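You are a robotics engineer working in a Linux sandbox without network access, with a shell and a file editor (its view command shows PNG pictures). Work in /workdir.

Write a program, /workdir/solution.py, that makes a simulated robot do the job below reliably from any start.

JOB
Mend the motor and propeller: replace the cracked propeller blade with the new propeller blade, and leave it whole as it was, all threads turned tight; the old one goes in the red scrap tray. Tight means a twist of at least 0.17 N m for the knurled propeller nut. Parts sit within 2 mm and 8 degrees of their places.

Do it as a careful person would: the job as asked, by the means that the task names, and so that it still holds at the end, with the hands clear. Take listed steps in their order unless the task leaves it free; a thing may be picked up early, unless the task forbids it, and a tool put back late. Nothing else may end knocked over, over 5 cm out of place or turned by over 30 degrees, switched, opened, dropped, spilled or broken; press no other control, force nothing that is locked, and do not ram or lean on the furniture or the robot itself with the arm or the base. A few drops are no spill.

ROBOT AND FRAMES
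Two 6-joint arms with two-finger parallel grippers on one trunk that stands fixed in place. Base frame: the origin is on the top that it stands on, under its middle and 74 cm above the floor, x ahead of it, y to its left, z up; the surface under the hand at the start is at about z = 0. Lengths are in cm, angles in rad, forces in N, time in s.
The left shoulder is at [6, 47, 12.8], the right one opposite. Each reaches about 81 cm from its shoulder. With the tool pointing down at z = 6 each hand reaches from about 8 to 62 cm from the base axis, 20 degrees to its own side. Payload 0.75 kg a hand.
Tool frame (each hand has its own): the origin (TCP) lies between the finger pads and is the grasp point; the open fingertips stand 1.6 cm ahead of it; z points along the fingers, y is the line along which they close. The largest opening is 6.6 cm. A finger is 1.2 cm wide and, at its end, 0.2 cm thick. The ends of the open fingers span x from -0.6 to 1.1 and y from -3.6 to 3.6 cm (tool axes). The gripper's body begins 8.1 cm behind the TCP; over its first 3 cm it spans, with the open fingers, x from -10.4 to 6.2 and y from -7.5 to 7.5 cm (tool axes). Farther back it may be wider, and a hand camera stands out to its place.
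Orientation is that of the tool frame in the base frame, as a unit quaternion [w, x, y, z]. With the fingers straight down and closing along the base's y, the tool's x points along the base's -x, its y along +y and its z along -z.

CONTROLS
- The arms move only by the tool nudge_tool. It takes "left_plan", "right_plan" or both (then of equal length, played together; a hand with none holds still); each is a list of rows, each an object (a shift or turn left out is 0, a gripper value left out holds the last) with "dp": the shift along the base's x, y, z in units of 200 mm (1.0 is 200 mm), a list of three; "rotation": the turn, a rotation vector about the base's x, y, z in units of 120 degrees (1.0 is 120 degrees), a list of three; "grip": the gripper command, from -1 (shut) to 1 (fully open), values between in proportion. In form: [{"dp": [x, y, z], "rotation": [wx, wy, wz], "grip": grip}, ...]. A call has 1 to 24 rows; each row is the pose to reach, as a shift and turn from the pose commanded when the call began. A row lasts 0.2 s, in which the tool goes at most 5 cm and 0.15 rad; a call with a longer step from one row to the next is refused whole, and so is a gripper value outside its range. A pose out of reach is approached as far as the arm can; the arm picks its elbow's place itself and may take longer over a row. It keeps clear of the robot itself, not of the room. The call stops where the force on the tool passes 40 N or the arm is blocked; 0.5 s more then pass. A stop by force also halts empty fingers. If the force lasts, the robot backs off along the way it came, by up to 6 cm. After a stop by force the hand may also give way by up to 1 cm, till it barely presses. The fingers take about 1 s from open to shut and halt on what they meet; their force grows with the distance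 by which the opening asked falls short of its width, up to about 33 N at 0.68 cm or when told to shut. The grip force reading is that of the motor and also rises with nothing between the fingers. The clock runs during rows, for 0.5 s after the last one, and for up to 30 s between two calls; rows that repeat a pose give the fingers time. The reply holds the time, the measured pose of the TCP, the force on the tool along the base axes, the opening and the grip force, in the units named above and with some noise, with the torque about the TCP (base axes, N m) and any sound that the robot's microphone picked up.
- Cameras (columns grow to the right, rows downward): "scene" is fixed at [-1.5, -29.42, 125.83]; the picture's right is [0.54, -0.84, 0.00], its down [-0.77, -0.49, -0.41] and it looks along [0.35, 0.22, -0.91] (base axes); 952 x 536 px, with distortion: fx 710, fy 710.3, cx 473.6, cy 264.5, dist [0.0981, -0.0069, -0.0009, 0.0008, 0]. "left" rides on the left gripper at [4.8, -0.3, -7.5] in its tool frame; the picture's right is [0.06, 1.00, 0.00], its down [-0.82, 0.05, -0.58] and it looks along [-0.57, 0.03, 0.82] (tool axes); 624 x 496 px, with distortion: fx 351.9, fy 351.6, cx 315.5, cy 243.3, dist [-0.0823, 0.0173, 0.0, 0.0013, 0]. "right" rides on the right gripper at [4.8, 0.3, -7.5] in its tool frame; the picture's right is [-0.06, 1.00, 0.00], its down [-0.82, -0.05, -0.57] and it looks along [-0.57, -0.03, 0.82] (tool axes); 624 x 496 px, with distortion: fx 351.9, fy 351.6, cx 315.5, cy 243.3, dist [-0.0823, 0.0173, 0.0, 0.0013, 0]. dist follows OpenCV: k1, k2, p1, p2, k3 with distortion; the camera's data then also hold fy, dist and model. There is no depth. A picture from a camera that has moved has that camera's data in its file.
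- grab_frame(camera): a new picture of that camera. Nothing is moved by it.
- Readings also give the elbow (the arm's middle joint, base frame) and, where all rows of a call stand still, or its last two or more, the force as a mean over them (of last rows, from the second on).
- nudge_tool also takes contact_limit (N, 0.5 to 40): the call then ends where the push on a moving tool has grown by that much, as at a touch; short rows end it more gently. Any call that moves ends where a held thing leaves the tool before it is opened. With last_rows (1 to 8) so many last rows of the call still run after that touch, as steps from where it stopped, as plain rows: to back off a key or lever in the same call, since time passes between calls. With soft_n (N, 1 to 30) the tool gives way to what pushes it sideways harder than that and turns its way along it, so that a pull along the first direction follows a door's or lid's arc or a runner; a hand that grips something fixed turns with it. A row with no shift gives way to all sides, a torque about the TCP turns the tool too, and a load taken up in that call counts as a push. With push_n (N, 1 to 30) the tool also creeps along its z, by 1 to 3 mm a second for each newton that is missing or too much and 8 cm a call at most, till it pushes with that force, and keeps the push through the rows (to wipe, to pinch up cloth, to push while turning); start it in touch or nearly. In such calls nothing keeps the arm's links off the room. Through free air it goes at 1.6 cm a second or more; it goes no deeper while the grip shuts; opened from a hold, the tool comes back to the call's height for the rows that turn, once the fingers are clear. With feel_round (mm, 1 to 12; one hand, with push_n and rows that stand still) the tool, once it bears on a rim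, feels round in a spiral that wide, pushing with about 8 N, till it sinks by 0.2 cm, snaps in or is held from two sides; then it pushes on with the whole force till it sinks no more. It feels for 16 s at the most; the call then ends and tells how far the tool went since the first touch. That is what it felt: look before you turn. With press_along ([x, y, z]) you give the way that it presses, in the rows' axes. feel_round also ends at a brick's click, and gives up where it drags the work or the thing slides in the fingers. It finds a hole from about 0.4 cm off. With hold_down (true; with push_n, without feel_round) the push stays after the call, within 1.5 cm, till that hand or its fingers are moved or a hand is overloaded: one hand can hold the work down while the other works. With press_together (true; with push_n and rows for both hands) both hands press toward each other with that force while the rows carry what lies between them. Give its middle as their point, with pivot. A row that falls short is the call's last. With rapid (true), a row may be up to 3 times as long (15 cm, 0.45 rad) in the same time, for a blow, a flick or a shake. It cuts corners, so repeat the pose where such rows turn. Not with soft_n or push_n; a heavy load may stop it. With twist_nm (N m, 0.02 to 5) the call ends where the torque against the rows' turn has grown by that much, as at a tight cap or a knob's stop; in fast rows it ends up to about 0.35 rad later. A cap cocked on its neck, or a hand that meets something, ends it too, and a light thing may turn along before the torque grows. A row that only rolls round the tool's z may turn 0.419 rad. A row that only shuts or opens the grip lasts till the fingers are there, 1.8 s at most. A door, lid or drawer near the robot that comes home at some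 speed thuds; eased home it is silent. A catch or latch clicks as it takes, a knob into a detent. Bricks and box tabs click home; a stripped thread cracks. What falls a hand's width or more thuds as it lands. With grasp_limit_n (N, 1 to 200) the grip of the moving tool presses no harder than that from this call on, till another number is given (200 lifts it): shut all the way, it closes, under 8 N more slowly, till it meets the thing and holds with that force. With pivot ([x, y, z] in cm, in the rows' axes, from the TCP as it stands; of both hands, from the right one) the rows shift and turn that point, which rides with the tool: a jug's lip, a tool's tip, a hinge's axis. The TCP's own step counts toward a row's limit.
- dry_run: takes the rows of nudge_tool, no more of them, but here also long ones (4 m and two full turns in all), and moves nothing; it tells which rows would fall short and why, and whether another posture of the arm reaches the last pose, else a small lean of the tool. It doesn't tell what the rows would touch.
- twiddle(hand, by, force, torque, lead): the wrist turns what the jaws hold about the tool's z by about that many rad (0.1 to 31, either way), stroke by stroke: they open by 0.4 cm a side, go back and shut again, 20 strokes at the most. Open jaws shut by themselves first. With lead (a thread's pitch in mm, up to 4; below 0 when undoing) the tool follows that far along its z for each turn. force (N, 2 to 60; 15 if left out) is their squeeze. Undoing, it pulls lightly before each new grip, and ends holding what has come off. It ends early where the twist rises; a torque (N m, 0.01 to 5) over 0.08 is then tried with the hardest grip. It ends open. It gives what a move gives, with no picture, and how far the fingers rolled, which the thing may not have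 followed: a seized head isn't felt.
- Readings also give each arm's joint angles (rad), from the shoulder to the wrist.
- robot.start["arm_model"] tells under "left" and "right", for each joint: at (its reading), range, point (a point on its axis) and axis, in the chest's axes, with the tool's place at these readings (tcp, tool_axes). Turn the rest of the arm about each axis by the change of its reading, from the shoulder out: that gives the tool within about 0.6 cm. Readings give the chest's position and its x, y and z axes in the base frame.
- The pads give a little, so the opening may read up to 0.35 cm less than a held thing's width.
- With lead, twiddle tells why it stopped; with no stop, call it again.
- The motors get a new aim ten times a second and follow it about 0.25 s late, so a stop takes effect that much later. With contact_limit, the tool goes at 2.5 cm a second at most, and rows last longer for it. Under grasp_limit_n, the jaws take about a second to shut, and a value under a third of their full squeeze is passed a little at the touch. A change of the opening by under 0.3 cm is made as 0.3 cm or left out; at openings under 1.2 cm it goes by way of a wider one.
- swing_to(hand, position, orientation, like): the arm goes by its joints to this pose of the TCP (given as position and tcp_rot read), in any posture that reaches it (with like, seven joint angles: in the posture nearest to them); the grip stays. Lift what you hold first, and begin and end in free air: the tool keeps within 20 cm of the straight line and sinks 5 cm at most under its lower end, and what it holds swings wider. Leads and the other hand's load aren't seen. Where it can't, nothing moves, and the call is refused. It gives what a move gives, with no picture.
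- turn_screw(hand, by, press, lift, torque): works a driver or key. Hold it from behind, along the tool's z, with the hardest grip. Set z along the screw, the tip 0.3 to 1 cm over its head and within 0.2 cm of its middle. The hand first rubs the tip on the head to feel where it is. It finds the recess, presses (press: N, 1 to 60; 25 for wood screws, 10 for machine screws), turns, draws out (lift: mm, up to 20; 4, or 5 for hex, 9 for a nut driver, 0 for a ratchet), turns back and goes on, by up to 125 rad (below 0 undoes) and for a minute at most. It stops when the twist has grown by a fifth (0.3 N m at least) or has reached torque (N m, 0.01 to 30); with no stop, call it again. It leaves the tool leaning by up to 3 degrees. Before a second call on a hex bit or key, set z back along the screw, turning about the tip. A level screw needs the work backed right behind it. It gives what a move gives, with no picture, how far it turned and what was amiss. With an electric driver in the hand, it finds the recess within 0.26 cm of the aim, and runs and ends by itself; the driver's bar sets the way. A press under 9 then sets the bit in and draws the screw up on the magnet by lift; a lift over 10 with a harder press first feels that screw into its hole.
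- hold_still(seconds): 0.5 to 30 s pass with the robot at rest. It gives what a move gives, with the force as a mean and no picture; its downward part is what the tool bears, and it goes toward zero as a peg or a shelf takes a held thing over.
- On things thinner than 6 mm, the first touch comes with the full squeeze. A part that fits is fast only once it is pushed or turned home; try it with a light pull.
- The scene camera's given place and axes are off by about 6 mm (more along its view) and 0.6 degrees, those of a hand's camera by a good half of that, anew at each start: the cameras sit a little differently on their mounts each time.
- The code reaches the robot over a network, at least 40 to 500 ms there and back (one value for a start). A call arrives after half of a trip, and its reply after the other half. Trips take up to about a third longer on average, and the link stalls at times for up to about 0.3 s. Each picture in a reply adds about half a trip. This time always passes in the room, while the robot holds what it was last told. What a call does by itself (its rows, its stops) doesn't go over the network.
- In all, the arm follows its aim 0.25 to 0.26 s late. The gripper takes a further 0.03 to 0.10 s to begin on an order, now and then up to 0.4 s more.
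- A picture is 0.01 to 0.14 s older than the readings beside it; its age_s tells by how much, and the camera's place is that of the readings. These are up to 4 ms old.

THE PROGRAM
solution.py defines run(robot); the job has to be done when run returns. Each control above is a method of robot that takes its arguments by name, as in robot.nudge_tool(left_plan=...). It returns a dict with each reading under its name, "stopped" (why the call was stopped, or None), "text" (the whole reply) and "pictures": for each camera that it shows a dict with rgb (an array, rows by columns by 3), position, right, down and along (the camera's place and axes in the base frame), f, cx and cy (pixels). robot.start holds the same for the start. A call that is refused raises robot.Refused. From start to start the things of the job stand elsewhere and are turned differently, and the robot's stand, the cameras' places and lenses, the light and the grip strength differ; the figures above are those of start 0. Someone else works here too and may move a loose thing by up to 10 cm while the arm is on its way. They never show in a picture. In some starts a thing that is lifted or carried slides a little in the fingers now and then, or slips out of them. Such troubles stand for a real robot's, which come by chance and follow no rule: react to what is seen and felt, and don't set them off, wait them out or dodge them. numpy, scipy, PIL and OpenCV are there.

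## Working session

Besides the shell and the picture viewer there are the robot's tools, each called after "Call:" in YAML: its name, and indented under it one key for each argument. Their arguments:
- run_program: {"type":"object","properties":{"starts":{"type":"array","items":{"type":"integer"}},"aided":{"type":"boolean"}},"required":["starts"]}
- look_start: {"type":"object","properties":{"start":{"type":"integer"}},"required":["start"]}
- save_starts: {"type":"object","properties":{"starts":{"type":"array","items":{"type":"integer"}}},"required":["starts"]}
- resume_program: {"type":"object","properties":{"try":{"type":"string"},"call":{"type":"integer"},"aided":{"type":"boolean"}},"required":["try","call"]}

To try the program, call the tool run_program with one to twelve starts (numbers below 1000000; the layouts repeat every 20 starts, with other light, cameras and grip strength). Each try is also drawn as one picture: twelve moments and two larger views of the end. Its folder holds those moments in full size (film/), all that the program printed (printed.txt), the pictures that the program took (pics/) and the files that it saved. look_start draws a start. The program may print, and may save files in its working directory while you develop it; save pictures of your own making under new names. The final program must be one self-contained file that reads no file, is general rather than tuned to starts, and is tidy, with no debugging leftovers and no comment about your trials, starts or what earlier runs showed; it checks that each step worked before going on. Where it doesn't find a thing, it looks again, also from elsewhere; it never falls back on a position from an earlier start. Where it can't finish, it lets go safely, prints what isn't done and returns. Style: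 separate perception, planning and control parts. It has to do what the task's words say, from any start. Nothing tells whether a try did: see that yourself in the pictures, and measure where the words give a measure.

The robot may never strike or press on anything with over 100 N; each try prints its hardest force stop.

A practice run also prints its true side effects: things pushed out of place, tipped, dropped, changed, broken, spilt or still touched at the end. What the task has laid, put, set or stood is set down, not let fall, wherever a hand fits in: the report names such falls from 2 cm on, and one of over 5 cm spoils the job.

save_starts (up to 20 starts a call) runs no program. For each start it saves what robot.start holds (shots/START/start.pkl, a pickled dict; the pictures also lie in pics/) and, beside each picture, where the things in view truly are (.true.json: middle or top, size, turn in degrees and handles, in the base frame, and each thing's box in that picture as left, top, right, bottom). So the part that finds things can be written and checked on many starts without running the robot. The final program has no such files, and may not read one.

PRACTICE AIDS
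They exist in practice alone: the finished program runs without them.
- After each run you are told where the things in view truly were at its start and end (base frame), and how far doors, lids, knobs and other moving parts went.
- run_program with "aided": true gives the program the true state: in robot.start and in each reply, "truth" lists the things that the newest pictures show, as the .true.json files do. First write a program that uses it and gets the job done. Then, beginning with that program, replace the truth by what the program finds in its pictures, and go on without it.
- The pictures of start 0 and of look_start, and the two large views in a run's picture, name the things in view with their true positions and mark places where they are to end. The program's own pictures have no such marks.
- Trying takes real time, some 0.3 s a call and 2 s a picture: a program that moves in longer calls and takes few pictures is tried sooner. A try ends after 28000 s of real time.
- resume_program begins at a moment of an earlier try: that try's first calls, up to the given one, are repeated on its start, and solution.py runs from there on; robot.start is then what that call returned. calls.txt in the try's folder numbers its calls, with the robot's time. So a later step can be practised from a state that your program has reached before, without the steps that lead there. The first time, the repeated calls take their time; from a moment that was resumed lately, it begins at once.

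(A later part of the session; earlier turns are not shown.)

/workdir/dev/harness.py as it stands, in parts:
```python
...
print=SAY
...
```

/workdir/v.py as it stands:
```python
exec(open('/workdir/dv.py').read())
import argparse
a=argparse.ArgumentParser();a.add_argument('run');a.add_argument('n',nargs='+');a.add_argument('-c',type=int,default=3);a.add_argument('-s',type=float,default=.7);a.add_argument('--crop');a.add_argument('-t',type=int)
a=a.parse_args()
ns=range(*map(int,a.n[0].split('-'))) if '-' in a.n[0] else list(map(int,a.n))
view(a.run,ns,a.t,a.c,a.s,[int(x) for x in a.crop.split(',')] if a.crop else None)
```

View /workdir/tmp/m.png

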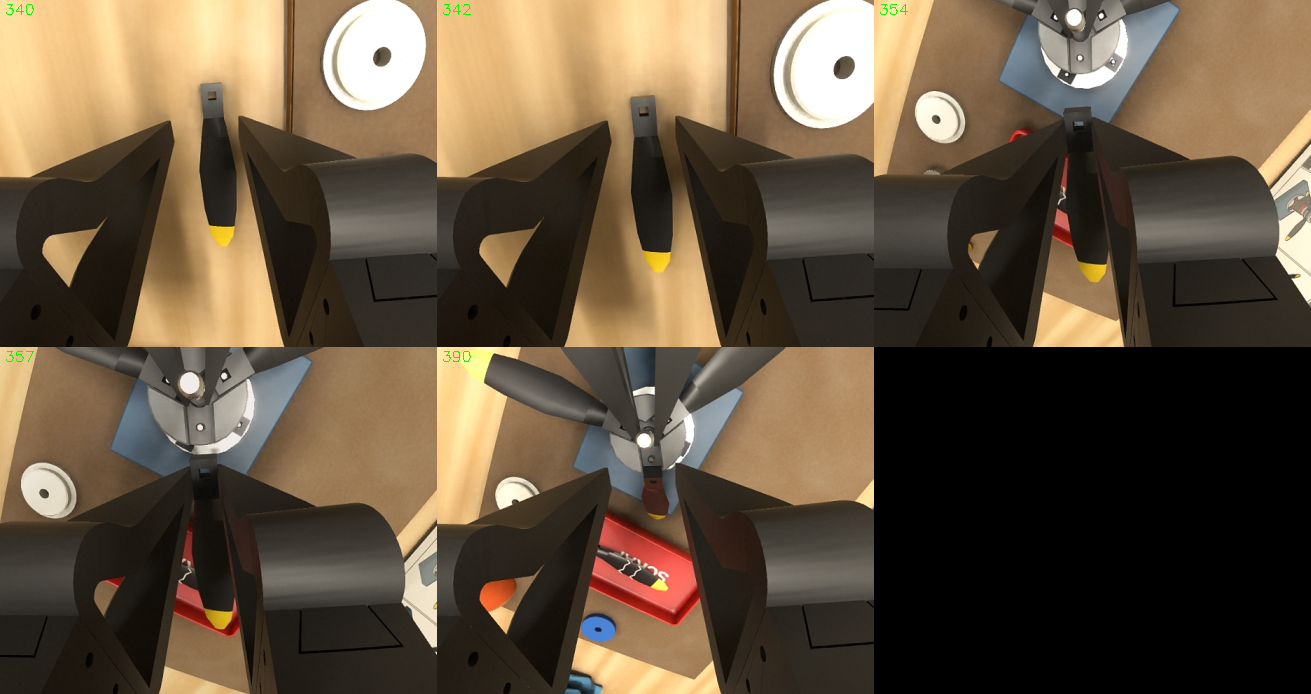

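```bash
cd /workdir; ls runs/077_start195; wc runs/077_start195/log.txt; grep -n -A75 "^ *353" runs/077_start195/log.txt | cut -c1-240 | head -100; cat dev/harness.py
```

```text
calls.pkl
calls.txt
cp_0.pkl
cp_1.pkl
cp_10.pkl
cp_11.pkl
cp_12.pkl
cp_13.pkl
cp_14.pkl
cp_15.pkl
cp_16.pkl
cp_17.pkl
cp_18.pkl
cp_19.pkl
cp_2.pkl
cp_20.pkl
cp_3.pkl
cp_4.pkl
cp_5.pkl
cp_6.pkl
cp_7.pkl
cp_8.pkl
cp_9.pkl
film
film.png
log.txt
looks.pkl
pics
printed.txt
solution.py
 161 1639 8497 runs/077_start195/log.txt


import pickle,base64,sys,traceback,time,builtins
np.set_printoptions(suppress=True,linewidth=220,precision=2)
def ypr(R): return Rotation.from_matrix(R).as_euler('ZYX',degrees=True).round(1)
def LOG(*a,**k):
    with open('log.txt','a') as f: builtins.print(*[np.round(x,2) if isinstance(x,(float,np.floating)) else x for x in a],file=f,**k)
def SAY(*a): LOG(*a); builtins.print(*a)
print=SAY
class Proxy:
    def __init__(s,robot,n=0): s._r=robot; s.n=n; s.start=robot.start; s.Refused=robot.Refused; s.last=robot.start; s.truth=robot.start.get('truth'); s.t=0; s.pics=0
    def __getattr__(s,k):
        f=getattr(s._r,k)
        def g(**kw):
            s.n+=1; r=f(**kw)
            if r.get('truth'): s.truth=r['truth']
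            if 't' in r: s.last=r; s.t=r['t']
            if k=='grab_frame': s.pics+=1
            else:
                with open('calls.pkl','ab') as fl: pickle.dump((s.n,k,{a:b for a,b in kw.items() if not a.endswith('plan')},{a:b for a,b in r.items() if a not in('text','pictures','truth')}),fl)
            if r.get('stopped'): (LOG if 'torque' in r['stopped'] else SAY)('  STOP',s.n,r['stopped'][:80])
            if r.get('heard'): (LOG if r['heard'] in('pop','snap') else SAY)('  HEARD',s.n,r['heard'])
            ex=[l for l in r['text'].split('\n') if not l.startswith(('left','right','chest','t:','truth','taken','heard','stops so')) and l.strip()]
            if ex and not r.get('stopped'): LOG('  TEXT',s.n,'|'.join(ex)[:300])
            return r
        return g
    def __reduce__(s): return (type(None),())
def truth(job,*keys,out=LOG):
    T=job.right.robot.truth or []; ax=getattr(job,'true_axis',np.zeros(3)); o=''
    for t in T:
        if "centre" in t and any(k in t["name"] for k in keys): o+=f" | {t['name'].replace('propeller ','')[-7:]} {np.array(t['centre'])-ax} y{t.get('yaw'):.0f} t{t.get('tilt')}"
    if T: out('   T',o)
def _wrap(cls,name,after):
    f=getattr(cls,name); static=isinstance(cls.__dict__[name],staticmethod)
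    def g(*a,**k):
        r=f(*a,**k); after(r,*a,**k); return r
    setattr(cls,name,staticmethod(g) if static else g)
_look=Hand.look
def _look2(h,*a,**k):
    q=h.q.copy(); p=h.pose.p; P=_look(h,*a,**k)
    d={k:v for k,v in P.__dict__.items() if k not in('rgb','clear','camera')}
    d.update(camera=tuple(P.camera),tool=tuple(h.pose),width=h.width,truth=h.robot.truth,n=h.robot.n,k=h.robot.pics,side=h.side,creep=h.chain.pose(h.q).p-h.chain.pose(q).p,jump=h.pose.p-p,held=h.held and tuple(h.held),thing=h.thing and h.thing.name)
    with open('looks.pkl','ab') as f: pickle.dump(d,f)
    if np.linalg.norm(d['jump'])>0.5: LOG('  ',h.robot.n,'jump',d['jump'],P.agreeing)
    return P
Hand.look=_look2
_wrap(Arm,'grip',lambda r,h,w: w==0 and LOG('  ',h.robot.n,'grip',h.side[0],h.width))
_wrap(Arm,'ease',lambda r,h,p,*a,**k: LOG('  ',h.robot.n,'ease',r,'err',h.pose.p-p,'push',h.push,'thing' if h.thing else 'pinch',h.carried.p if h.thing else h.pinch))
_wrap(Arm,'anchor',lambda r,h: h.robot.n>6 and SAY('  ',h.robot.n,'ANCHOR',h.side))
_wrap(Arm,'settle',lambda r,h,p,*a,**k: np.linalg.norm(h.pose.p-p.p)<0.3 or LOG('  ',h.robot.n,'UNSETTLED',h.pose.p-p.p,h.force))
_wrap(Arm,'roll',lambda r,h,a,**k: a==0.1 and LOG('  ',h.robot.n,'twist',h.q[5],h.moment[2]))
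_wrap(Arm,'bear_down',lambda r,h,f: LOG('  ',h.robot.n,'bear',f,h.force))
_wrap(Bench,'see',lambda r,j,h,t,g,half: LOG('  ',h.robot.n,'see',t.name,half,r and (r.p,round(np.degrees(r.yaw)))))
_wrap(Bench,'feel_floor',lambda r,h,t,p,tool: LOG('  ',h.robot.n,'floor',r))
_wrap(Job,'find_on_motor',lambda r,j,t,z: LOG('  ',j.right.robot.n,'on motor',t.name,r and r.p))
_wrap(Job,'find_hub',lambda r,j,P: LOG('  ',j.right.robot.n,'hub',j.hub.p,np.degrees(j.hub.yaw)))
_wrap(Job,'check_held',lambda r,j,P: LOG('  ',j.right.robot.n,'held',j.right.held.p,ypr(j.right.carried.R),'shaft',j.shaft))
_wrap(Job,'look_down',lambda r,j,*a: LOG('  ',j.right.robot.n,'blades',np.degrees(r)))
_wrap(Job,'screw_on',lambda r,j: LOG('   nut turn',j.nut_turn))
def _things(): return {t.name:t for t in globals().values() if isinstance(t,(Disc,Blade,Tray))}
def _pack(o):
    if isinstance(o,(Hand,Chain,Job,Layout)): return ('obj',type(o).__name__,{k:_pack(v) for k,v in o.__dict__.items() if k not in('robot','other')})
    if isinstance(o,(Disc,Blade,Tray)): return ('part',o.name)
    if isinstance(o,Pose): return ('pose',tuple(o))
    if type(o) is dict: return ('dict',[(_pack(k),_pack(v)) for k,v in o.items()])
    return ('raw',o)
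def _unpack(d,robot):
    if d[0]=='raw': return d[1]
    if d[0]=='pose': return Pose(*d[1])
    if d[0]=='part': return _things()[d[1]]
    if d[0]=='dict': return {_unpack(k,robot):_unpack(v,robot) for k,v in d[1]}
    o=object.__new__(globals()[d[1]]); o.__dict__.update({k:_unpack(v,robot) for k,v in d[2].items()}); o.robot=robot; return o
def checkpoint(job,k):
    pickle.dump((job.right.robot.n,k,_pack(job)),open(f'cp_{k}.pkl','wb'))
def begin(robot):
    if 'STATE' in globals() and robot.start['t']>0:
        n,k,d=pickle.loads(base64.b64decode(STATE)); job=_unpack(d,Proxy(robot,n)); job.left.other,job.right.other=job.right,job.left; return job,k
    job=Job(Proxy(robot))
    for t in robot.start.get('truth') or []:
        if t['name']=='motor stand': job.true_axis=np.r_[t['centre'][:2],0]
    return job,0
def drive(robot,stop=99,after=None):
    job,first=begin(robot); r=job.right.robot
    for k,(name,step) in enumerate(job.steps()):
        if k<first or k>=stop: continue
        checkpoint(job,k); LOG(f'[{k}] {name} #{r.n} t{r.t:.0f} p{r.pics}')
        try: job.attempt(step)
        except Exception as e:
            SAY('FAILED',k,r.n,repr(e),'|'.join(f'{f.name}:{f.lineno}' for f in traceback.extract_tb(e.__traceback__))); return job
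        if after: after(job,k)
    checkpoint(job,min(stop,len(job.steps()))); SAY(f'END #{r.n} t{r.t:.0f} p{r.pics}')
    return job
_spot=spot
def spot(P,t,*a):
    r=_spot(P,t,*a)
    if r[0]<0.75: LOG('     spot',t.name,float(r[0]),r[1] and r[1].p)
    return r

_rec=Job.recover
def _rec2(job):
    for h in (job.left,job.right):
        if h.thing: SAY('   lost',h.thing.name,h.carried.p,h.width,'#',h.robot.n)
    _rec(job); truth(job,'blade','plate','washer','nut','orange')
Job.recover=_rec2
_fbl=find_blade_line
def find_blade_line(P,a):
    r=_fbl(P,a); LOG('     line',round(np.degrees(a)),r and r[0],r and float(r[1])); return r
```

```bash
cd /workdir; sed -n '/^\[11\]/,/^\[14\]/p' runs/077_start195/log.txt | cut -c1-260; cat body.py; cat src/c_arm.py
```

```text
[11] scrap the cracked blade #301 t495 p32
   304 hub [0.   0.17 9.8 ] -55.72
   306 hub [0.01 0.17 9.8 ] -55.97
   313 grip r 1.42
   333 ease False err [-0.19  0.03  1.74] push 7.8 thing [ -0.93 -13.11   2.73]
   336 see cracked blade 3 (array([ -1.21, -13.23,   2.47]), -7)
   T  | or bell [-0.1  0.4  8.8] y34 t1 | rey hub [-0.1  0.3  9.2] y-59 t1 | blade [-17.1 -18.2   0.3] y-91 t5 | blade [3.  5.6 9.1] y60 t4 | blade [-6.2  0.4  9.2] y179 t4 | d blade [  3.8 -13.7   1.9] y-8 t5 | r stand [0.  0.2 3. ] y-90 t0
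[12] fit the new blade #336 t538 p40
   340 see new blade 3 (array([-16.95, -13.46,   0.88]), -90)
   342 see new blade 1 (array([-16.98, -13.12,   0.88]), -90)
   346 ease False err [-0.12 -0.15  0.86] push 5.5 pinch [-17.11 -13.89   0.11]
   346 floor [0.01 0.01 0.08]
   350 grip r 1.06
   354 hub [-0.02  0.15  9.8 ] -58.33
   357 hub [-0.02  0.16  9.8 ] -58.41
   373 ease False err [-0.06  0.09  0.05] push 4.3 thing [ 0.63 -0.92 10.36]
   377 grip r 0.0
   387 ease False err [0.02 0.08 0.03] push 5.1 pinch [ 0.69 -0.93  9.78]
   T  | or bell [-0.1  0.4  8.8] y34 t1 | rey hub [-0.1  0.4  9.2] y-55 t1 | blade [ 2.6 -4.3  5.5] y-63 t52 | blade [2.4 6.  9.2] y66 t3 | blade [-6.2 -0.1  9.2] y-176 t3 | d blade [  3.8 -13.7   1.9] y-8 t5 | r stand [0.  0.2 3. ] y-90 t0
[13] let go of the hub #390 t614 p45
   392 bear 0 [-0.1 -0.8 -1. ]
[14] put on the hub plate #400 t637 p45
def run(robot):
    drive(robot,99,lambda job,k: truth(job,'ller blade','propeller hub','bell','stand','stator') if k in (2,9,11,12,14,16,20,21,22) else None)
# ---------------------------------------------------------------------------
# Control: arms and hands
# ---------------------------------------------------------------------------
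class Chain:
    """Kinematics of one arm in the base frame."""
    JOINTS = [0, 1, 3, 4, 5, 6]
    SWIVEL = 1.35                       # the first joint's angle at which the elbow comes too near the trunk
    BEND = 0.2                          # the elbow's least angle at which the arm still follows well

    def __init__(self, start, side):
        model, chest = start['arm_model'][side], np.array(start['chest position'])
        self.home = np.array(model['at'])[self.JOINTS]
        self.range = np.array(model['range'])[self.JOINTS]
        self.range[0] = np.clip(self.range[0], -self.SWIVEL, self.SWIVEL)
        self.range[2, 0] = max(self.range[2, 0], self.BEND)
        self.points = np.array(model['point'])[self.JOINTS] + chest
        self.axes = unit(np.array(model['axis'])[self.JOINTS])
        self.tcp = np.array(model['tcp']) + chest
        self.tool = Rotation.from_matrix(np.array(model['tool_axes']).T).as_matrix()
        self.roll_sign = np.sign(self.axes[5] @ self.tool[:, 2])

    def forward(self, q):
        """The tool's pose and the Jacobian."""
        axes, points, R, t = [], [], np.eye(3), np.zeros(3)
        for axis, point, own in zip(self.axes, self.points, turn(self.axes * (q - self.home)[:, None])):
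            axes.append(R @ axis)
            points.append(R @ point + t)
            t, R = t + R @ (point - own @ point), R @ own
        p = R @ self.tcp + t
        return Pose(p, R @ self.tool), np.vstack([np.cross(axes, p - np.array(points)).T, np.transpose(axes)])

    def pose(self, q):
        return self.forward(q)[0]

    def solve(self, pose, q, shoulder_fixed=False):
        """Joint angles near q for a pose; with a fixed shoulder the place counts before the axes."""
        q, weight = np.array(q, float), np.repeat([1.0, 1.0 if shoulder_fixed else 20.0], 3)
        for _ in range(40):
            now, J = self.forward(q)
            J = J * weight[:, None]
            if shoulder_fixed:
                J[:, 1] = 0
            error = np.r_[pose.p - now.p, turn_of(pose.R @ now.R.T)] * weight
            step = np.linalg.solve(J.T @ J + 0.02 * np.eye(6), J.T @ error)
            q += step * min(1.0, 0.25 / (np.abs(step).max() + 1e-12))
            if np.abs(step).max() < 2e-5:
                break
        return q


class Arm:
    """One arm, moved in the rig frame with its joints' friction and offsets made good."""
    DEAD_BAND = np.array([0.002, 0.0, 0.0, 0.002, 0.0, 0.002])
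    STIFFNESS = np.repeat([25000.0, 11000.0], 3)    # N cm a radian
    FRICTION = 110.0                    # of the shoulder, in N cm
    WRIST = 20.0                        # its distance behind the TCP
    TOUCH = 3.5                         # the least push that stands out from the noise
    BEARING = 9.0                       # an upward force that friction alone does not account for

    def __init__(self, robot, side):
        self.robot, self.side = robot, side
        self.chain = Chain(robot.start, side)
        self.other = None               # the robot's other arm
        self.thing = self.held = None   # what the hand carries, and its pose in the tool frame
        self.errors = np.zeros(9)       # joint offsets, then the rig's x, y and yaw in the base frame
        self.take(robot.start)
        self.reset_aim()

    def take(self, reply):
        read = lambda name: reply[f'{self.side}_{name}']
        w, x, y, z = read('tcp_rot')
        self.q = self.chain.solve(Pose(np.array(read('position')), Rotation.from_quat([x, y, z, w]).as_matrix()),
                                  np.array(read('joint angles'))[Chain.JOINTS])
        self.width, self.force, self.moment = read('gripper_width'), np.array(read('ft_force')), np.array(read('moment'))
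        self.heard = reply.get('heard') or ''

    def reset_aim(self):
        """Takes the command to be the one that just keeps the arm where it is."""
        self.trim = np.zeros(6)         # how far each joint's command has to lead
        self.way = np.zeros(6)          # the way each joint was last sent
        self.aim = self.chain.pose(self.q + self.sag(self.q))

    def pose_at(self, q, errors=None):
        errors = self.errors if errors is None else errors
        return level(at_height(errors[6:8], 0), errors[8]).inverse() @ self.chain.pose(q + errors[:6])

    def joints_for(self, pose, near, shoulder_fixed=False):
        return self.chain.solve(self.rig @ pose, near + self.errors[:6], shoulder_fixed) - self.errors[:6]

    @property
    def rig(self):
        """The rig's pose in the base frame."""
        return level(at_height(self.errors[6:8], 0), self.errors[8])

    @property
    def pose(self):
        return self.pose_at(self.q)

    @property
    def pinch(self):
        return self.pose.carry(PINCH)

    @property
    def shoulder(self):
        return self.rig.inverse().carry(self.chain.points[0])

    @property
    def push(self):
        """The upward force on a sinking tool as the shoulder feels it; the elbow's friction does not show in that."""
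        pose, J = self.chain.forward(self.q)
        lever = J[:3, 1] - np.cross(J[3:, 1], self.WRIST * pose.R[:, 2])
        return (lever @ self.force + self.FRICTION) / lever[2]

    def posture_for(self, pose):
        """Joint angles for a pose, with the elbow up and the forearm not turned over."""
        near = self.chain.home.copy()
        near[0] = bearing(pose.p - self.shoulder) * np.sign(self.chain.axes[0, 2])
        if pose.R[2, 2] > -0.7:
            near[1:] = 0.4, 2.1, 0, -0.8, 0
        near[5] = wrapped(near[5] + self.chain.roll_sign * turn_of(self.pose_at(near).R.T @ pose.R)[2])
        q = self.joints_for(pose, near)
        if abs(wrapped(q[3])) > np.pi / 2:
            q = self.joints_for(pose, q * [1, 1, 1, 1, -1, 1] + [0, 0, 0, np.pi, 0, np.pi])
        return np.r_[q[:3], wrapped(q[3:])]

    def reaches(self, pose, margin=0.05):
        q = self.posture_for(pose)
        inside = np.all((q > self.chain.range[:, 0] + margin) & (q < self.chain.range[:, 1] - margin))
        return inside and np.linalg.norm(self.pose_at(q).p - pose.p) < 0.05

    def within_reach(self, pose):
        """The pose, or the same leaning outward about the fingertips just as far as it takes to reach it."""
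        pinch = pose.carry(PINCH)
        hinge = unit(np.cross(pinch - self.shoulder, UP))
        leaning = [pinching(pinch, turn(hinge * lean) @ pose.R) for lean in np.arange(0, 41, 2) * DEG]
        return next(filter(self.reaches, leaning), pose)

    def sag(self, q):
        """The part of the command that bears the arm's weight."""
        return np.array([0, -0.00047, -0.0001, 0, 0, 0]) * np.linalg.norm((self.chain.pose(q).p - self.chain.points[0])[:2])

    def lead(self, q):
        """Command minus joint angles at rest; the shoulder's friction grows with the weight that it bears."""
        sag = self.sag(q)
        return sag + self.way * (self.DEAD_BAND - sag * [0, 0.85, 0, 0, 0, 0]) + self.trim

    def anchor(self):
        """Gives the arm an absolute command, from which the later shifts are counted."""
        self.reset_aim()
        x, y, z, w = Rotation.from_matrix(self.aim.R).as_quat()
        self.take(self.robot.swing_to(hand=self.side, position=self.aim.p.tolist(), orientation=[w, x, y, z]))

    def play(self, poses, width=None, **options):
        """Sends commanded poses, given in the base frame, as rows; returns False if the robot stopped on the way."""
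        for first in range(0, len(poses), 24):
            part = poses[first:first + 24]
            rows = [{'dp': ((p - self.aim.p) / 20).tolist(),
                     'rotation': (turn_of(R @ self.aim.R.T) / (120 * DEG)).tolist()} for p, R in part]
            if width is not None:
                for row in rows:
                    row['grip'] = float(np.clip(width / 3.3 - 1, -1, 1))
            reply = self.robot.nudge_tool(**{f'{self.side}_plan': rows}, **options)
            self.aim, stopped = part[-1], reply['stopped'] or ''
            for arm in (self, self.other):
                arm.take(reply)
                if stopped:
                    arm.reset_aim()
            if self.thing and not self.carries:
                raise Mishap('a part has slipped out of the fingers')
            if stopped:
                return False
        return True

    def follow(self, path, shoulder_fixed=False, learn=True, rest=0, **options):
        """Leads the joints through a list of angles."""
        poses, last, previous = [], self.q, self.aim
        for q in path:
            moving = np.abs(q - last) > 0.001
            self.way = np.where(moving, np.sign(q - last), self.way)
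            last = np.where(moving, q, last)
            if shoulder_fixed:
                self.way[1] = 0
            pose = self.chain.pose(q + self.lead(q))
            poses += between(previous, pose, 4.8, 0.145)
            previous = pose
        done = self.play(poses + poses[-1:] * rest, **options)
        if done and np.linalg.norm(self.pose_at(path[-1]).p - self.pose.p) > 3 and np.linalg.norm(self.force) < 15:
            self.anchor()
        elif done and learn:
            self.trim = np.clip(self.trim + 0.35 * np.clip(path[-1] - self.q, -0.02, 0.02), -0.04, 0.04)
        return done

    def trace(self, poses, shoulder_fixed=False, **options):
        """Leads the tool through a list of poses."""
        path = [self.q]
        for pose in poses:
            path.append(self.joints_for(pose, path[-1], shoulder_fixed))
        return self.follow(path[1:], shoulder_fixed, **options)

    def move(self, pose, step=3.0, **options):
        """A straight move; a short one leaves the shoulder where it sticks if the tool stays true enough."""
        lean = turn_of(self.pose_at(self.joints_for(pose, self.q, True)).R @ pose.R.T)
        fixed = np.linalg.norm(pose.p - self.pose.p) < 4 and np.linalg.norm(lean) < 0.8 * DEG
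        return self.trace(between(self.pose, pose, step, 0.12), fixed, **options)

    def swing(self, pose, **options):
        """A move by the joints, which is safe where the wrist passes through straight or has far to roll."""
        goal = self.posture_for(pose)
        count = int(np.abs(goal - self.q).max() / 0.1) + 1
        return self.follow([self.q + (goal - self.q) * k / count for k in range(1, count + 1)], **options)

    def settle(self, pose, across=0.1, upright=0.1, tries=10, **options):
        """Moves to a pose, or as low as the hand can go there, and corrects until the readings agree with it."""
        goal = pose
        for left in range(tries, -1, -1):
            if self.force[2] > self.BEARING and 0 < self.pose.p[2] - pose.p[2] < 0.5:
                goal = Pose(at_height(pose.p, self.pose.p[2] + 0.03), pose.R)
            error = goal.p - self.pose.p
            if (np.linalg.norm(error[:2]) < across and abs(error[2]) < upright
                    and np.linalg.norm(turn_of(goal.R @ self.pose.R.T)) < 1.5 * DEG):
                return
            if not left or not self.move(goal, rest=1, **{'step': 1.5, **options}):
                break
        if np.linalg.norm(pose.p - self.pose.p) > 0.7:
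            raise Mishap(f'the {self.side} hand does not get to its place')

    def ease(self, p, across, push=TOUCH):
        """Lowers the TCP to p with the shoulder alone, while the wrist keeps it in line with p to within `across`.

        Returns False if the hand bears on something with this push, or sets off a sound, before it is there.
        """
        command = self.chain.solve(self.aim, self.q)
        for _ in range(45):
            error = self.rig.R @ (p - self.pose.p)
            slack = (0.3 * self.sag(self.q) + self.q - command)[1]
            if error[2] > 0 or slack < -0.03 - 0.002 * push:
                break
            if np.linalg.norm(error[:2]) > across / 2:
                slope = self.chain.forward(self.q + self.errors[:6])[1]
                command[3:5] += np.clip(0.3 * np.linalg.solve(slope[:2, 3:5], error[:2]), -0.005, 0.005)
            if np.linalg.norm(error[:2]) < across:
                command[1] += max(slack, 0.005)
            if not self.play([self.chain.pose(command)] * 2) or self.push > push or self.heard:
                break
        return self.pose.p[2] < p[2]

    def bear_down(self, force):
        """Presses straight down, with about this force, on the fixed thing that the hand holds."""
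        command = self.q + self.sag(self.q) - force * self.chain.forward(self.q)[1][2] / self.STIFFNESS
        command[1] += 0.014 * (force > 0)
        self.play(between(self.aim, self.chain.pose(command), 1.0, 0.1))

    def roll(self, angle, step=0.4, **options):
        """Turns the last joint alone."""
        count = int(abs(angle) / step) + 1
        poses = [self.aim @ level(np.zeros(3), angle * k / count) for k in range(1, count + 1)]
        half = count // 2 if abs(angle) > 3 else 0
        return (not half or self.play(poses[:half], **options)) and self.play(poses[half:], **options)

    def grip(self, width):
        self.thing = self.held = None
        self.play([self.aim], width)

    def rise(self, height, **options):
        self.move(self.pose.shifted(height * UP), learn=False, **options)

    @property
    def carries(self):
        return self.thing is not None and self.width > self.thing.gone

    @property
    def carried(self):
        """The pose of the thing in the hand."""
        return self.pose @ self.held

    @property
    def load(self):
        """Points, in the tool frame, on the outline of what the hand carries."""
        return self.held.carry(self.thing.body) if self.thing else np.zeros((0, 3))


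class Hand(Arm):
    """An arm that learns from its camera where it truly is."""
    DRIFT = np.diag(np.r_[[0.004] * 6, 0.03, 0.03, 0.001] ** 2)

    def __init__(self, robot, side):
        super().__init__(robot, side)
        self.mount = given_mount(side)
        self.brown = None               # the board's colour in this camera
        self.spread = np.diag(np.r_[[0.04] * 6, 1.5, 1.5, 0.06] ** 2)
        read, shown = self.chain.pose(self.q), Picture(robot.start['pictures'][side]).camera @ self.mount.inverse()
        self.bias = Pose(read.p - shown.p, read.R @ shown.R.T)

    def snap(self):
        """A new picture, placed in the rig frame; its camera data also tell how far the arm has crept."""
        picture = Picture(self.robot.grab_frame(camera=self.side)['pictures'][self.side])
        shown = picture.camera @ given_mount(self.side).inverse()
        self.q = self.chain.solve(Pose(shown.p + self.bias.p, self.bias.R @ shown.R), self.q)
        picture.camera = self.pose @ self.mount
        picture.balance(self.brown)
        return picture

    def find_bearings(self):
        """Finds the camera's seat on the hand and the rig's place, both from one picture; returns whether that worked."""
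        picture = self.snap()
        mount = find_mount(picture, self.side, self.width)
        if mount is None:
            return False
        self.mount, picture.camera = mount, self.pose @ mount
        axis = find_rig(picture, [35, 0], 35)
        if axis is None:
            return False
        self.errors[6:8], self.brown = axis[:2], picture.brown
        self.look(fresh_rig_outline, (50, 35, 20, 12, 6, 3, 3))
        return True

    def look(self, outline=rig_outline, reaches=(12, 6, 3, 3)):
        """A new picture with the fingers hidden; the rig's edges in it correct the hand's pose."""
        picture, root = self.snap(), np.linalg.cholesky(self.spread + self.DRIFT)
        for corners in finger_bodies(self.width):
            picture.hide(self.pose.carry(corners))
        camera = lambda x: self.pose_at(self.q, self.errors + root @ x) @ self.mount
        x, spread, picture.agreeing = fit_outline(picture, outline, camera, 9, reaches)
        picture.camera = camera(x)
        self.errors, self.spread = self.errors + root @ x, root @ spread @ root.T
        return picture
```

```bash
cd /workdir; python3 v.py 077 357 390 -t 195 -c 2 -s 2.6 --crop 180,20,430,380; cp tmp/m.png tmp/m1.png; ls runs | grep -E "^07[0-9]" | tr '\n' ' '
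```

```text
070_start140 070_start141 070_start142 070_start143 070_start144 070_start145 070_start146 070_start147 070_start148 070_start149 070_start150 070_start151 071_start151 072_start151 073_start152 073_start153 073_start154 073_start155 073_start156 073_start157 073_start158 073_start159 073_start160 073_start161 073_start162 073_start163 074_start164 074_start165 074_start166 074_start167 074_start168 074_start169 074_start170 074_start171 074_start172 074_start173 074_start174 074_start175 075_start176 075_start177 075_start178 075_start179 075_start180 075_start181 075_start182 075_start183 075_start184 075_start185 075_start186 075_start187 076_start164 076_start165 076_start166 076_start167 077_start188 077_start189 077_start190 077_start191 077_start192 077_start193 077_start194 077_start195 077_start196 077_start197 077_start198 077_start199 
```

View /workdir/tmp/m1.png

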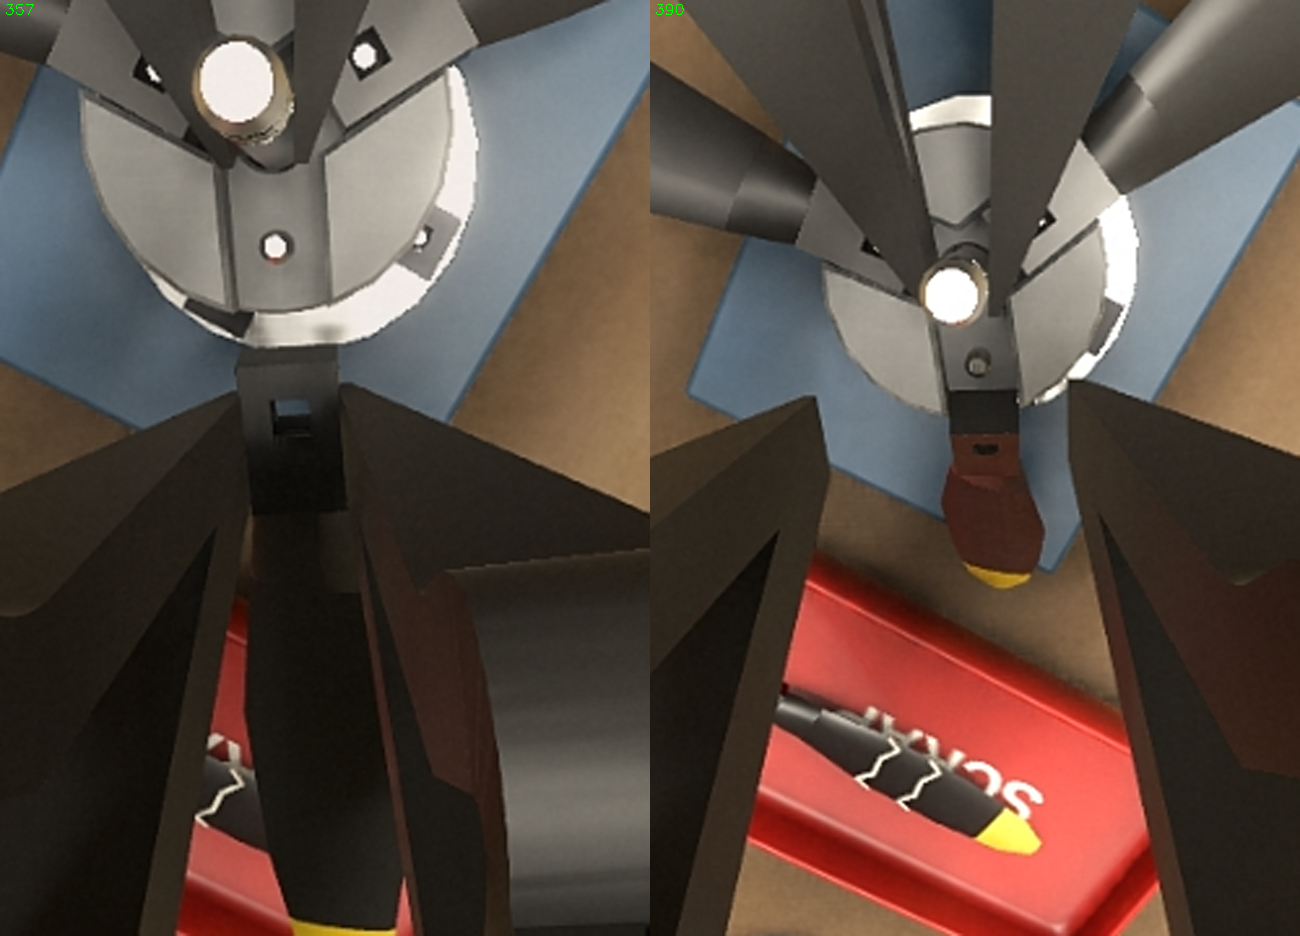

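```bash
cd /workdir; for d in runs/07[0-7]_start*; do [ -f $d/log.txt ] || continue; echo -n "$(basename $d): "; sed -n '/^\[12\]/,/^\[13\]/p' $d/log.txt | grep -E "floor|ease|grip r [1-9]" | sed -E 's/ +/ /g' | python3 -c "
import sys,re
o=''
for l in sys.stdin:
    n=re.findall(r'-?\d+\.?\d*',l)
    if 'floor' in l: o+=f' fl{n[-1]}'
    elif 'grip' in l: o+=f' w{n[-1]}'
    elif 'thing' in l: o+=f' | T{l.split()[2][0]} z{n[-1]} p{n[4]} e{n[1]},{n[2]}'
    elif float(n[-1])>5: o+=f' | P z{n[-1]} p{n[4]}'
print(o)"; done
```

```text
070_start140: 
070_start141: 
070_start142: 
070_start143: 
070_start144: 
070_start145: 
070_start146: 
070_start147: 
070_start148: 
070_start149: 
070_start150: 
070_start151: 
073_start152: 
073_start153:  fl0.29 w1.03 | TT z10.29 p2.67 e0.,0.03 | P z9.91 p6.14
073_start154:  fl0.18 w1.02 | TF z10.33 p4.09 e-0.01,0.04 | P z9.88 p7.85
073_start155:  fl0.18 w1.02 | TF z10.37 p4.88 e0.06,0.03 | P z9.91 p7.08
073_start156:  fl0.06 w1.02 | TT z10.27 p1.59 e0.01,0.02 | P z9.9 p5.61
073_start157:  fl0.24 w1.02 | TF z11.41 p4.39 e0.08,-0.01 | TF z11.18 p7.34 e0.05,-0.04 | TT z10.29 p-0.41 e-0.05,0.03 | P z10.1 p6.81
073_start158:  fl0.12 w1.02 | TT z10.3 p1.12 e0.01,0.09 | P z9.92 p5.44
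073_start159:  fl0.14 w1.02 | TT z10.3 p-0.53 e0.02,0.04 | P z9.92 p6.07
073_start160:  fl0.23 w1.04 | TT z10.31 p1.65 e-0.02,0.05 | P z9.9 p5.98
073_start161:  fl0.24 w1.01 | TT z10.24 p2.0 e-0.07,0.04 | P z9.86 p5.51
073_start162:  fl0.22 w1.01 | TT z10.31 p1.99 e-0.02,-0.03 | P z9.92 p5.6
073_start163:  fl0.17 w1.01 | TF z10.71 p4.32 e-0.04,-0.05 | TT z10.28 p1.61 e-0.01,0.09 | P z9.89 p8.98
074_start164:  fl0.16 w1.01 | TT z10.29 p3.65 e0.,0.03 | P z9.94 p5.57
074_start165:  fl0.14 w1.01 | TT z10.24 p1.95 e-0.04,0.03 | P z9.9 p5.29
074_start166: 
074_start167:  fl0.08 w1.03 | TT z10.28 p1.58 e0.03,0.06 | P z9.88 p6.68
074_start168:  fl0.26 w1.01 | TF z10.33 p3.89 e0.,0.05 | P z9.92 p7.7
074_start169:  fl0.11 w1.01 | TT z10.26 p0.45 e-0.06,0.09 | P z9.86 p5.58
074_start170:  fl0.11 w1.03 fl0.29 w1.03 | TF z10.34 p3.53 e0.03,0.09 | P z9.94 p5.34
074_start171:  fl0.23 w1.01 | TT z10.3 p1.28 e0.02,0.07 | P z9.89 p6.56
074_start172:  fl0.19 w1.02 | TF z10.36 p4.38 e0.04,0.04 | P z9.93 p7.63
074_start173:  fl0.28 w1.01 | TT z10.29 p2.69 e0.02,0.07 | P z9.94 p7.58
074_start174:  fl0.15 w1.02 | TT z10.22 p2.12 e-0.02,0.08 | P z9.88 p6.17
074_start175:  fl0.13 w1.02 | TT z10.28 p-0.1 e-0.03,0.05 | P z9.87 p6.46
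076_start164: 
076_start165: 
076_start166: 
076_start167: 
077_start188:  fl0.23 w1.01 | TT z10.26 p0.98 e0.01,0.01 | P z9.91 p6.01
077_start189:  fl0.03 w1.03 | TF z10.73 p5.48 e-0.04,0.04 | TF z10.35 p4.84 e0.02,0.02 | P z9.85 p6.57
077_start190:  fl0.08 w1.04 | TF z10.7 p4.06 e0.04,0.04 | TT z10.28 p1.47 e0.02,0.05 | P z9.88 p7.92
077_start191:  fl0.09 w1.03 | TF z10.34 p4.94 e0.04,0.03 | P z9.89 p7.27
077_start192:  fl0.14 w1.02 | TF z10.34 p4.26 e-0.01,0.04 | P z9.89 p6.2
077_start193:  fl0.29 w1.02 | TF z10.69 p5.42 e-0.02,0.06 | TF z10.7 p3.67 e-0.03,0. | TF z10.72 p4.0 e0.02,0.01 | TT z10.26 p2.74 e0.06,0.01 | P z9.91 p5.13
077_start194:  fl0.2 w1.02 | TT z10.31 p3.39 e-0.04,0.04 | P z9.9 p7.07
077_start195:  fl0.08 w1.06 | TF z10.36 p4.3 e-0.06,0.09 | P z9.78 p5.1
077_start196:  fl0.17 w1.02 | TT z10.25 p1.12 e0.01,0.08 | P z9.95 p9.08
077_start197:  fl0.14 w1.03 | TF z1.07 p5.03 e-0.01,-0.07 fl0.12 w1.01 | TT z10.3 p-0.29 e0.01,0.07 | P z9.83 p5.86
077_start198:  fl0.27 w1.01 | TT z10.22 p2.22 e-0.01,0.07 | P z9.9 p7.27
077_start199:  fl0.21 w1.02 | TT z10.25 p1.35 e-0.07,0.05 | P z9.87 p6.45
```

```bash
cd /workdir; cat src/d_bench.py; ls runs/077_start195/film; tail -5 runs/077_start195/printed.txt
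```

```text
# ---------------------------------------------------------------------------
# Control: finding, fetching and setting down things
# ---------------------------------------------------------------------------
def holds(hand, thing):
    """Whether the shut fingers have this thing between them."""
    return thing.narrowest < hand.width < thing.width + 0.18


class Bench:
    """Both hands at the board."""

    def __init__(self, robot):
        self.left, self.right = Hand(robot, 'left'), Hand(robot, 'right')
        self.left.other, self.right.other = self.right, self.left
        self.layout = Layout()

    def get_bearings(self):
        """Each hand finds its camera's seat and the motor, from where it stands or from round about."""
        for hand in (self.left, self.right):
            hand.anchor()
            start = hand.pose
            for shift in ([0, 0, 0], [-6, 0, 4], [0, np.sign(start.p[1]) * 8, 4], [6, 0, 4], [-12, 0, 8]):
                if any(shift):
                    hand.move(start.shifted(shift))
                if hand.find_bearings():
                    break
            else:
                raise Unfinished('the motor is nowhere to be seen')

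    def travel(self, hand, goal, width=None):
        """Takes the hand to a pose, over all that stands in the way."""
        goal = hand.within_reach(goal)
        if np.linalg.norm((goal.p - hand.pose.p)[:2]) > 1.5 or np.linalg.norm(turn_of(goal.R @ hand.pose.R.T)) > 15 * DEG:
            start, end = self.layout.route(hand, goal)
            if start.p[2] > hand.pose.p[2] + 0.3:
                hand.move(start)
            hand.swing(end, width=width)
            if end.p[2] < goal.p[2] + 0.3:
                return
        hand.move(goal, width=width)

    def withdraw(self, hand):
        """Takes a hand out of the other one's way."""
        rest = ([4.0, 33, 21], -90 * DEG) if hand is self.left else ([-8.0, -22, 21], 30 * DEG)
        if np.linalg.norm(hand.pose.p - rest[0]) > 3:
            self.travel(hand, Pose(np.array(rest[0]), tool_facing(rest[1])), width=OPEN)

    def look_past(self, hand):
        """A picture in which the motor and what the hand carries are hidden."""
        picture = hand.look()
        for corners in rig_bodies(self.layout.blades, self.layout.motor_top):
            picture.hide(corners)
        if hand.thing:
            picture.hide(hand.pose.carry(hand.load))
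        return picture

    def see(self, hand, thing, guess, half):
        """A lying thing's pose within ±half of `guess` from where the hand is, or None."""
        picture = self.look_past(hand)
        if isinstance(thing, Blade):    # the other blade, or a row of small parts, would pass for it
            for other in self.layout.places.keys() - {thing, TRAY}:
                picture.hide(self.layout.places[other].carry(other.body * [1.1, 1.3, 1]))
        pose = find_lying(picture, thing, guess, half, self.layout.floor_under)
        if pose is not None:
            self.layout.note(thing, pose)
        return pose

    def search(self, hand, thing, guess, views=14):
        """Looks over the board for a thing, first round the point `guess`; returns whether it was found."""
        self.layout.places.pop(thing, None)
        for place, station in islice(self.layout.stations(hand, guess), views):
            self.travel(hand, station, width=None if hand.thing else OPEN)
            if self.see(hand, thing, level(place), 20) is not None:
                return True
        return False

    def find(self, hand, thing, guess):
        if not self.search(hand, thing, guess):
            raise Unfinished(f'the {thing.name} is nowhere to be seen')

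    def close_in(self, hand, thing, grasps):
        """Brings the open fingers right over a lying thing; returns its pose and the tool's pose for it.

        grasps lists sets of arguments for thing.grasp, the best first.
        """
        for _ in range(7):
            known, choice = self.layout.places[thing], self.layout.grasp_for(hand, thing, grasps)
            self.travel(hand, thing.grasp(known, *choice).shifted((thing.height + 2.0) * UP), width=thing.opening)
            pose = self.see(hand, thing, known, 3)
            if pose is None:
                self.find(hand, thing, known.carry([thing.middle, 0, 0]))
            elif np.linalg.norm(pose.p - known.p) < 0.8 and abs(wrapped(pose.yaw - known.yaw)) < 8 * DEG:
                hand.settle(thing.grasp(pose, *choice).shifted((thing.height + 0.3) * UP), across=0.2, upright=0.4)
                pose = self.see(hand, thing, pose, 1)
                if pose is not None:
                    return pose, thing.grasp(pose, *choice)
        raise Unfinished(f'the {thing.name} is not where it seemed to be')

    def pick(self, hand, thing, grasps):
        """Lifts a lying thing."""
        for _ in range(4):
            pose, tool = self.close_in(hand, thing, grasps)
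            error = self.feel_floor(hand, thing, pose, tool)
            hand.settle(tool.shifted(error), across=0.12, upright=0.1)
            held = hand.pose.inverse() @ pose.shifted(error)
            hand.grip(0)
            if holds(hand, thing):
                del self.layout.places[thing]
                hand.thing, hand.held = thing, Pose(held.p * [1, 0, 1], held.R)
                hand.move(hand.pose.shifted(2.5 * UP), step=1.5)
                return
            hand.grip(thing.opening)
            hand.rise(thing.height + 2.0)
        raise Unfinished(f'the fingers cannot get hold of the {thing.name}')

    def drag_free(self, hand):
        """Pinches a blade's foil lightly, with the fingertips on the floor, and slides it out into the open."""
        grasps = [(0, 0.8, dip * DEG, turned) for turned in (0, np.pi) for dip in (96, 106, 86, 116)]
        pose, tool = self.close_in(hand, BLADE_END, grasps)
        shift = hand.rig.R @ self.layout.way_out(hand, tool)
        self.feel_floor(hand, BLADE_END, pose, tool)
        hand.grip(BLADE_END.width)
        hand.play(between(hand.aim, hand.aim.shifted(shift + 0.3 * UP), 0.4, 0.1))
        hand.grip(BLADE_END.opening)
        hand.rise(5)

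    @staticmethod
    def feel_floor(hand, thing, pose, tool):
        """Lowers the open fingers on both sides of a thing just seen till they touch; returns how far off it was seen."""
        floor, sight = pose.p[2] - thing.origin, pose.p - (hand.pose @ hand.mount).p
        clearance = lambda tool: tool.carry(FINGER[1:3])[:, 2].min() - floor
        hand.settle(tool.shifted((0.55 - clearance(tool)) * UP), across=0.2, upright=0.3)
        hand.ease(tool.p - 1.2 * UP, 0.3)
        return sight / sight[2] * np.clip(clearance(hand.pose), -0.6, 0.6)

    def set_down(self, hand, tool):
        """Carries a thing to where the tool has this pose, lowers it till it rests and lets go."""
        thing = hand.thing
        self.travel(hand, tool.shifted(2.5 * UP))
        hand.look()
        hand.settle(tool.shifted(0.8 * UP), across=0.3, upright=0.3)
        if hand.ease(tool.p - 1.5 * UP, 0.6) or hand.pose.p[2] > tool.p[2] + 1.2:
            raise Mishap(f'the {thing.name} finds no footing')
        self.layout.note(thing, hand.carried)
        hand.grip(thing.opening)
        hand.rise(thing.height + 2.0)


00_0s.png
01_51s.png
02_85s.png
03_134s.png
04_192s.png
05_296s.png
06_406s.png
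07_584s.png
08_686s.png
09_846s.png
10_988s.png
11_1202s.png
FAILED 20 764 Unfinished('the propeller does not turn') drive:2099|attempt:1425|turn_back:1531|turn_rotor:1542
```

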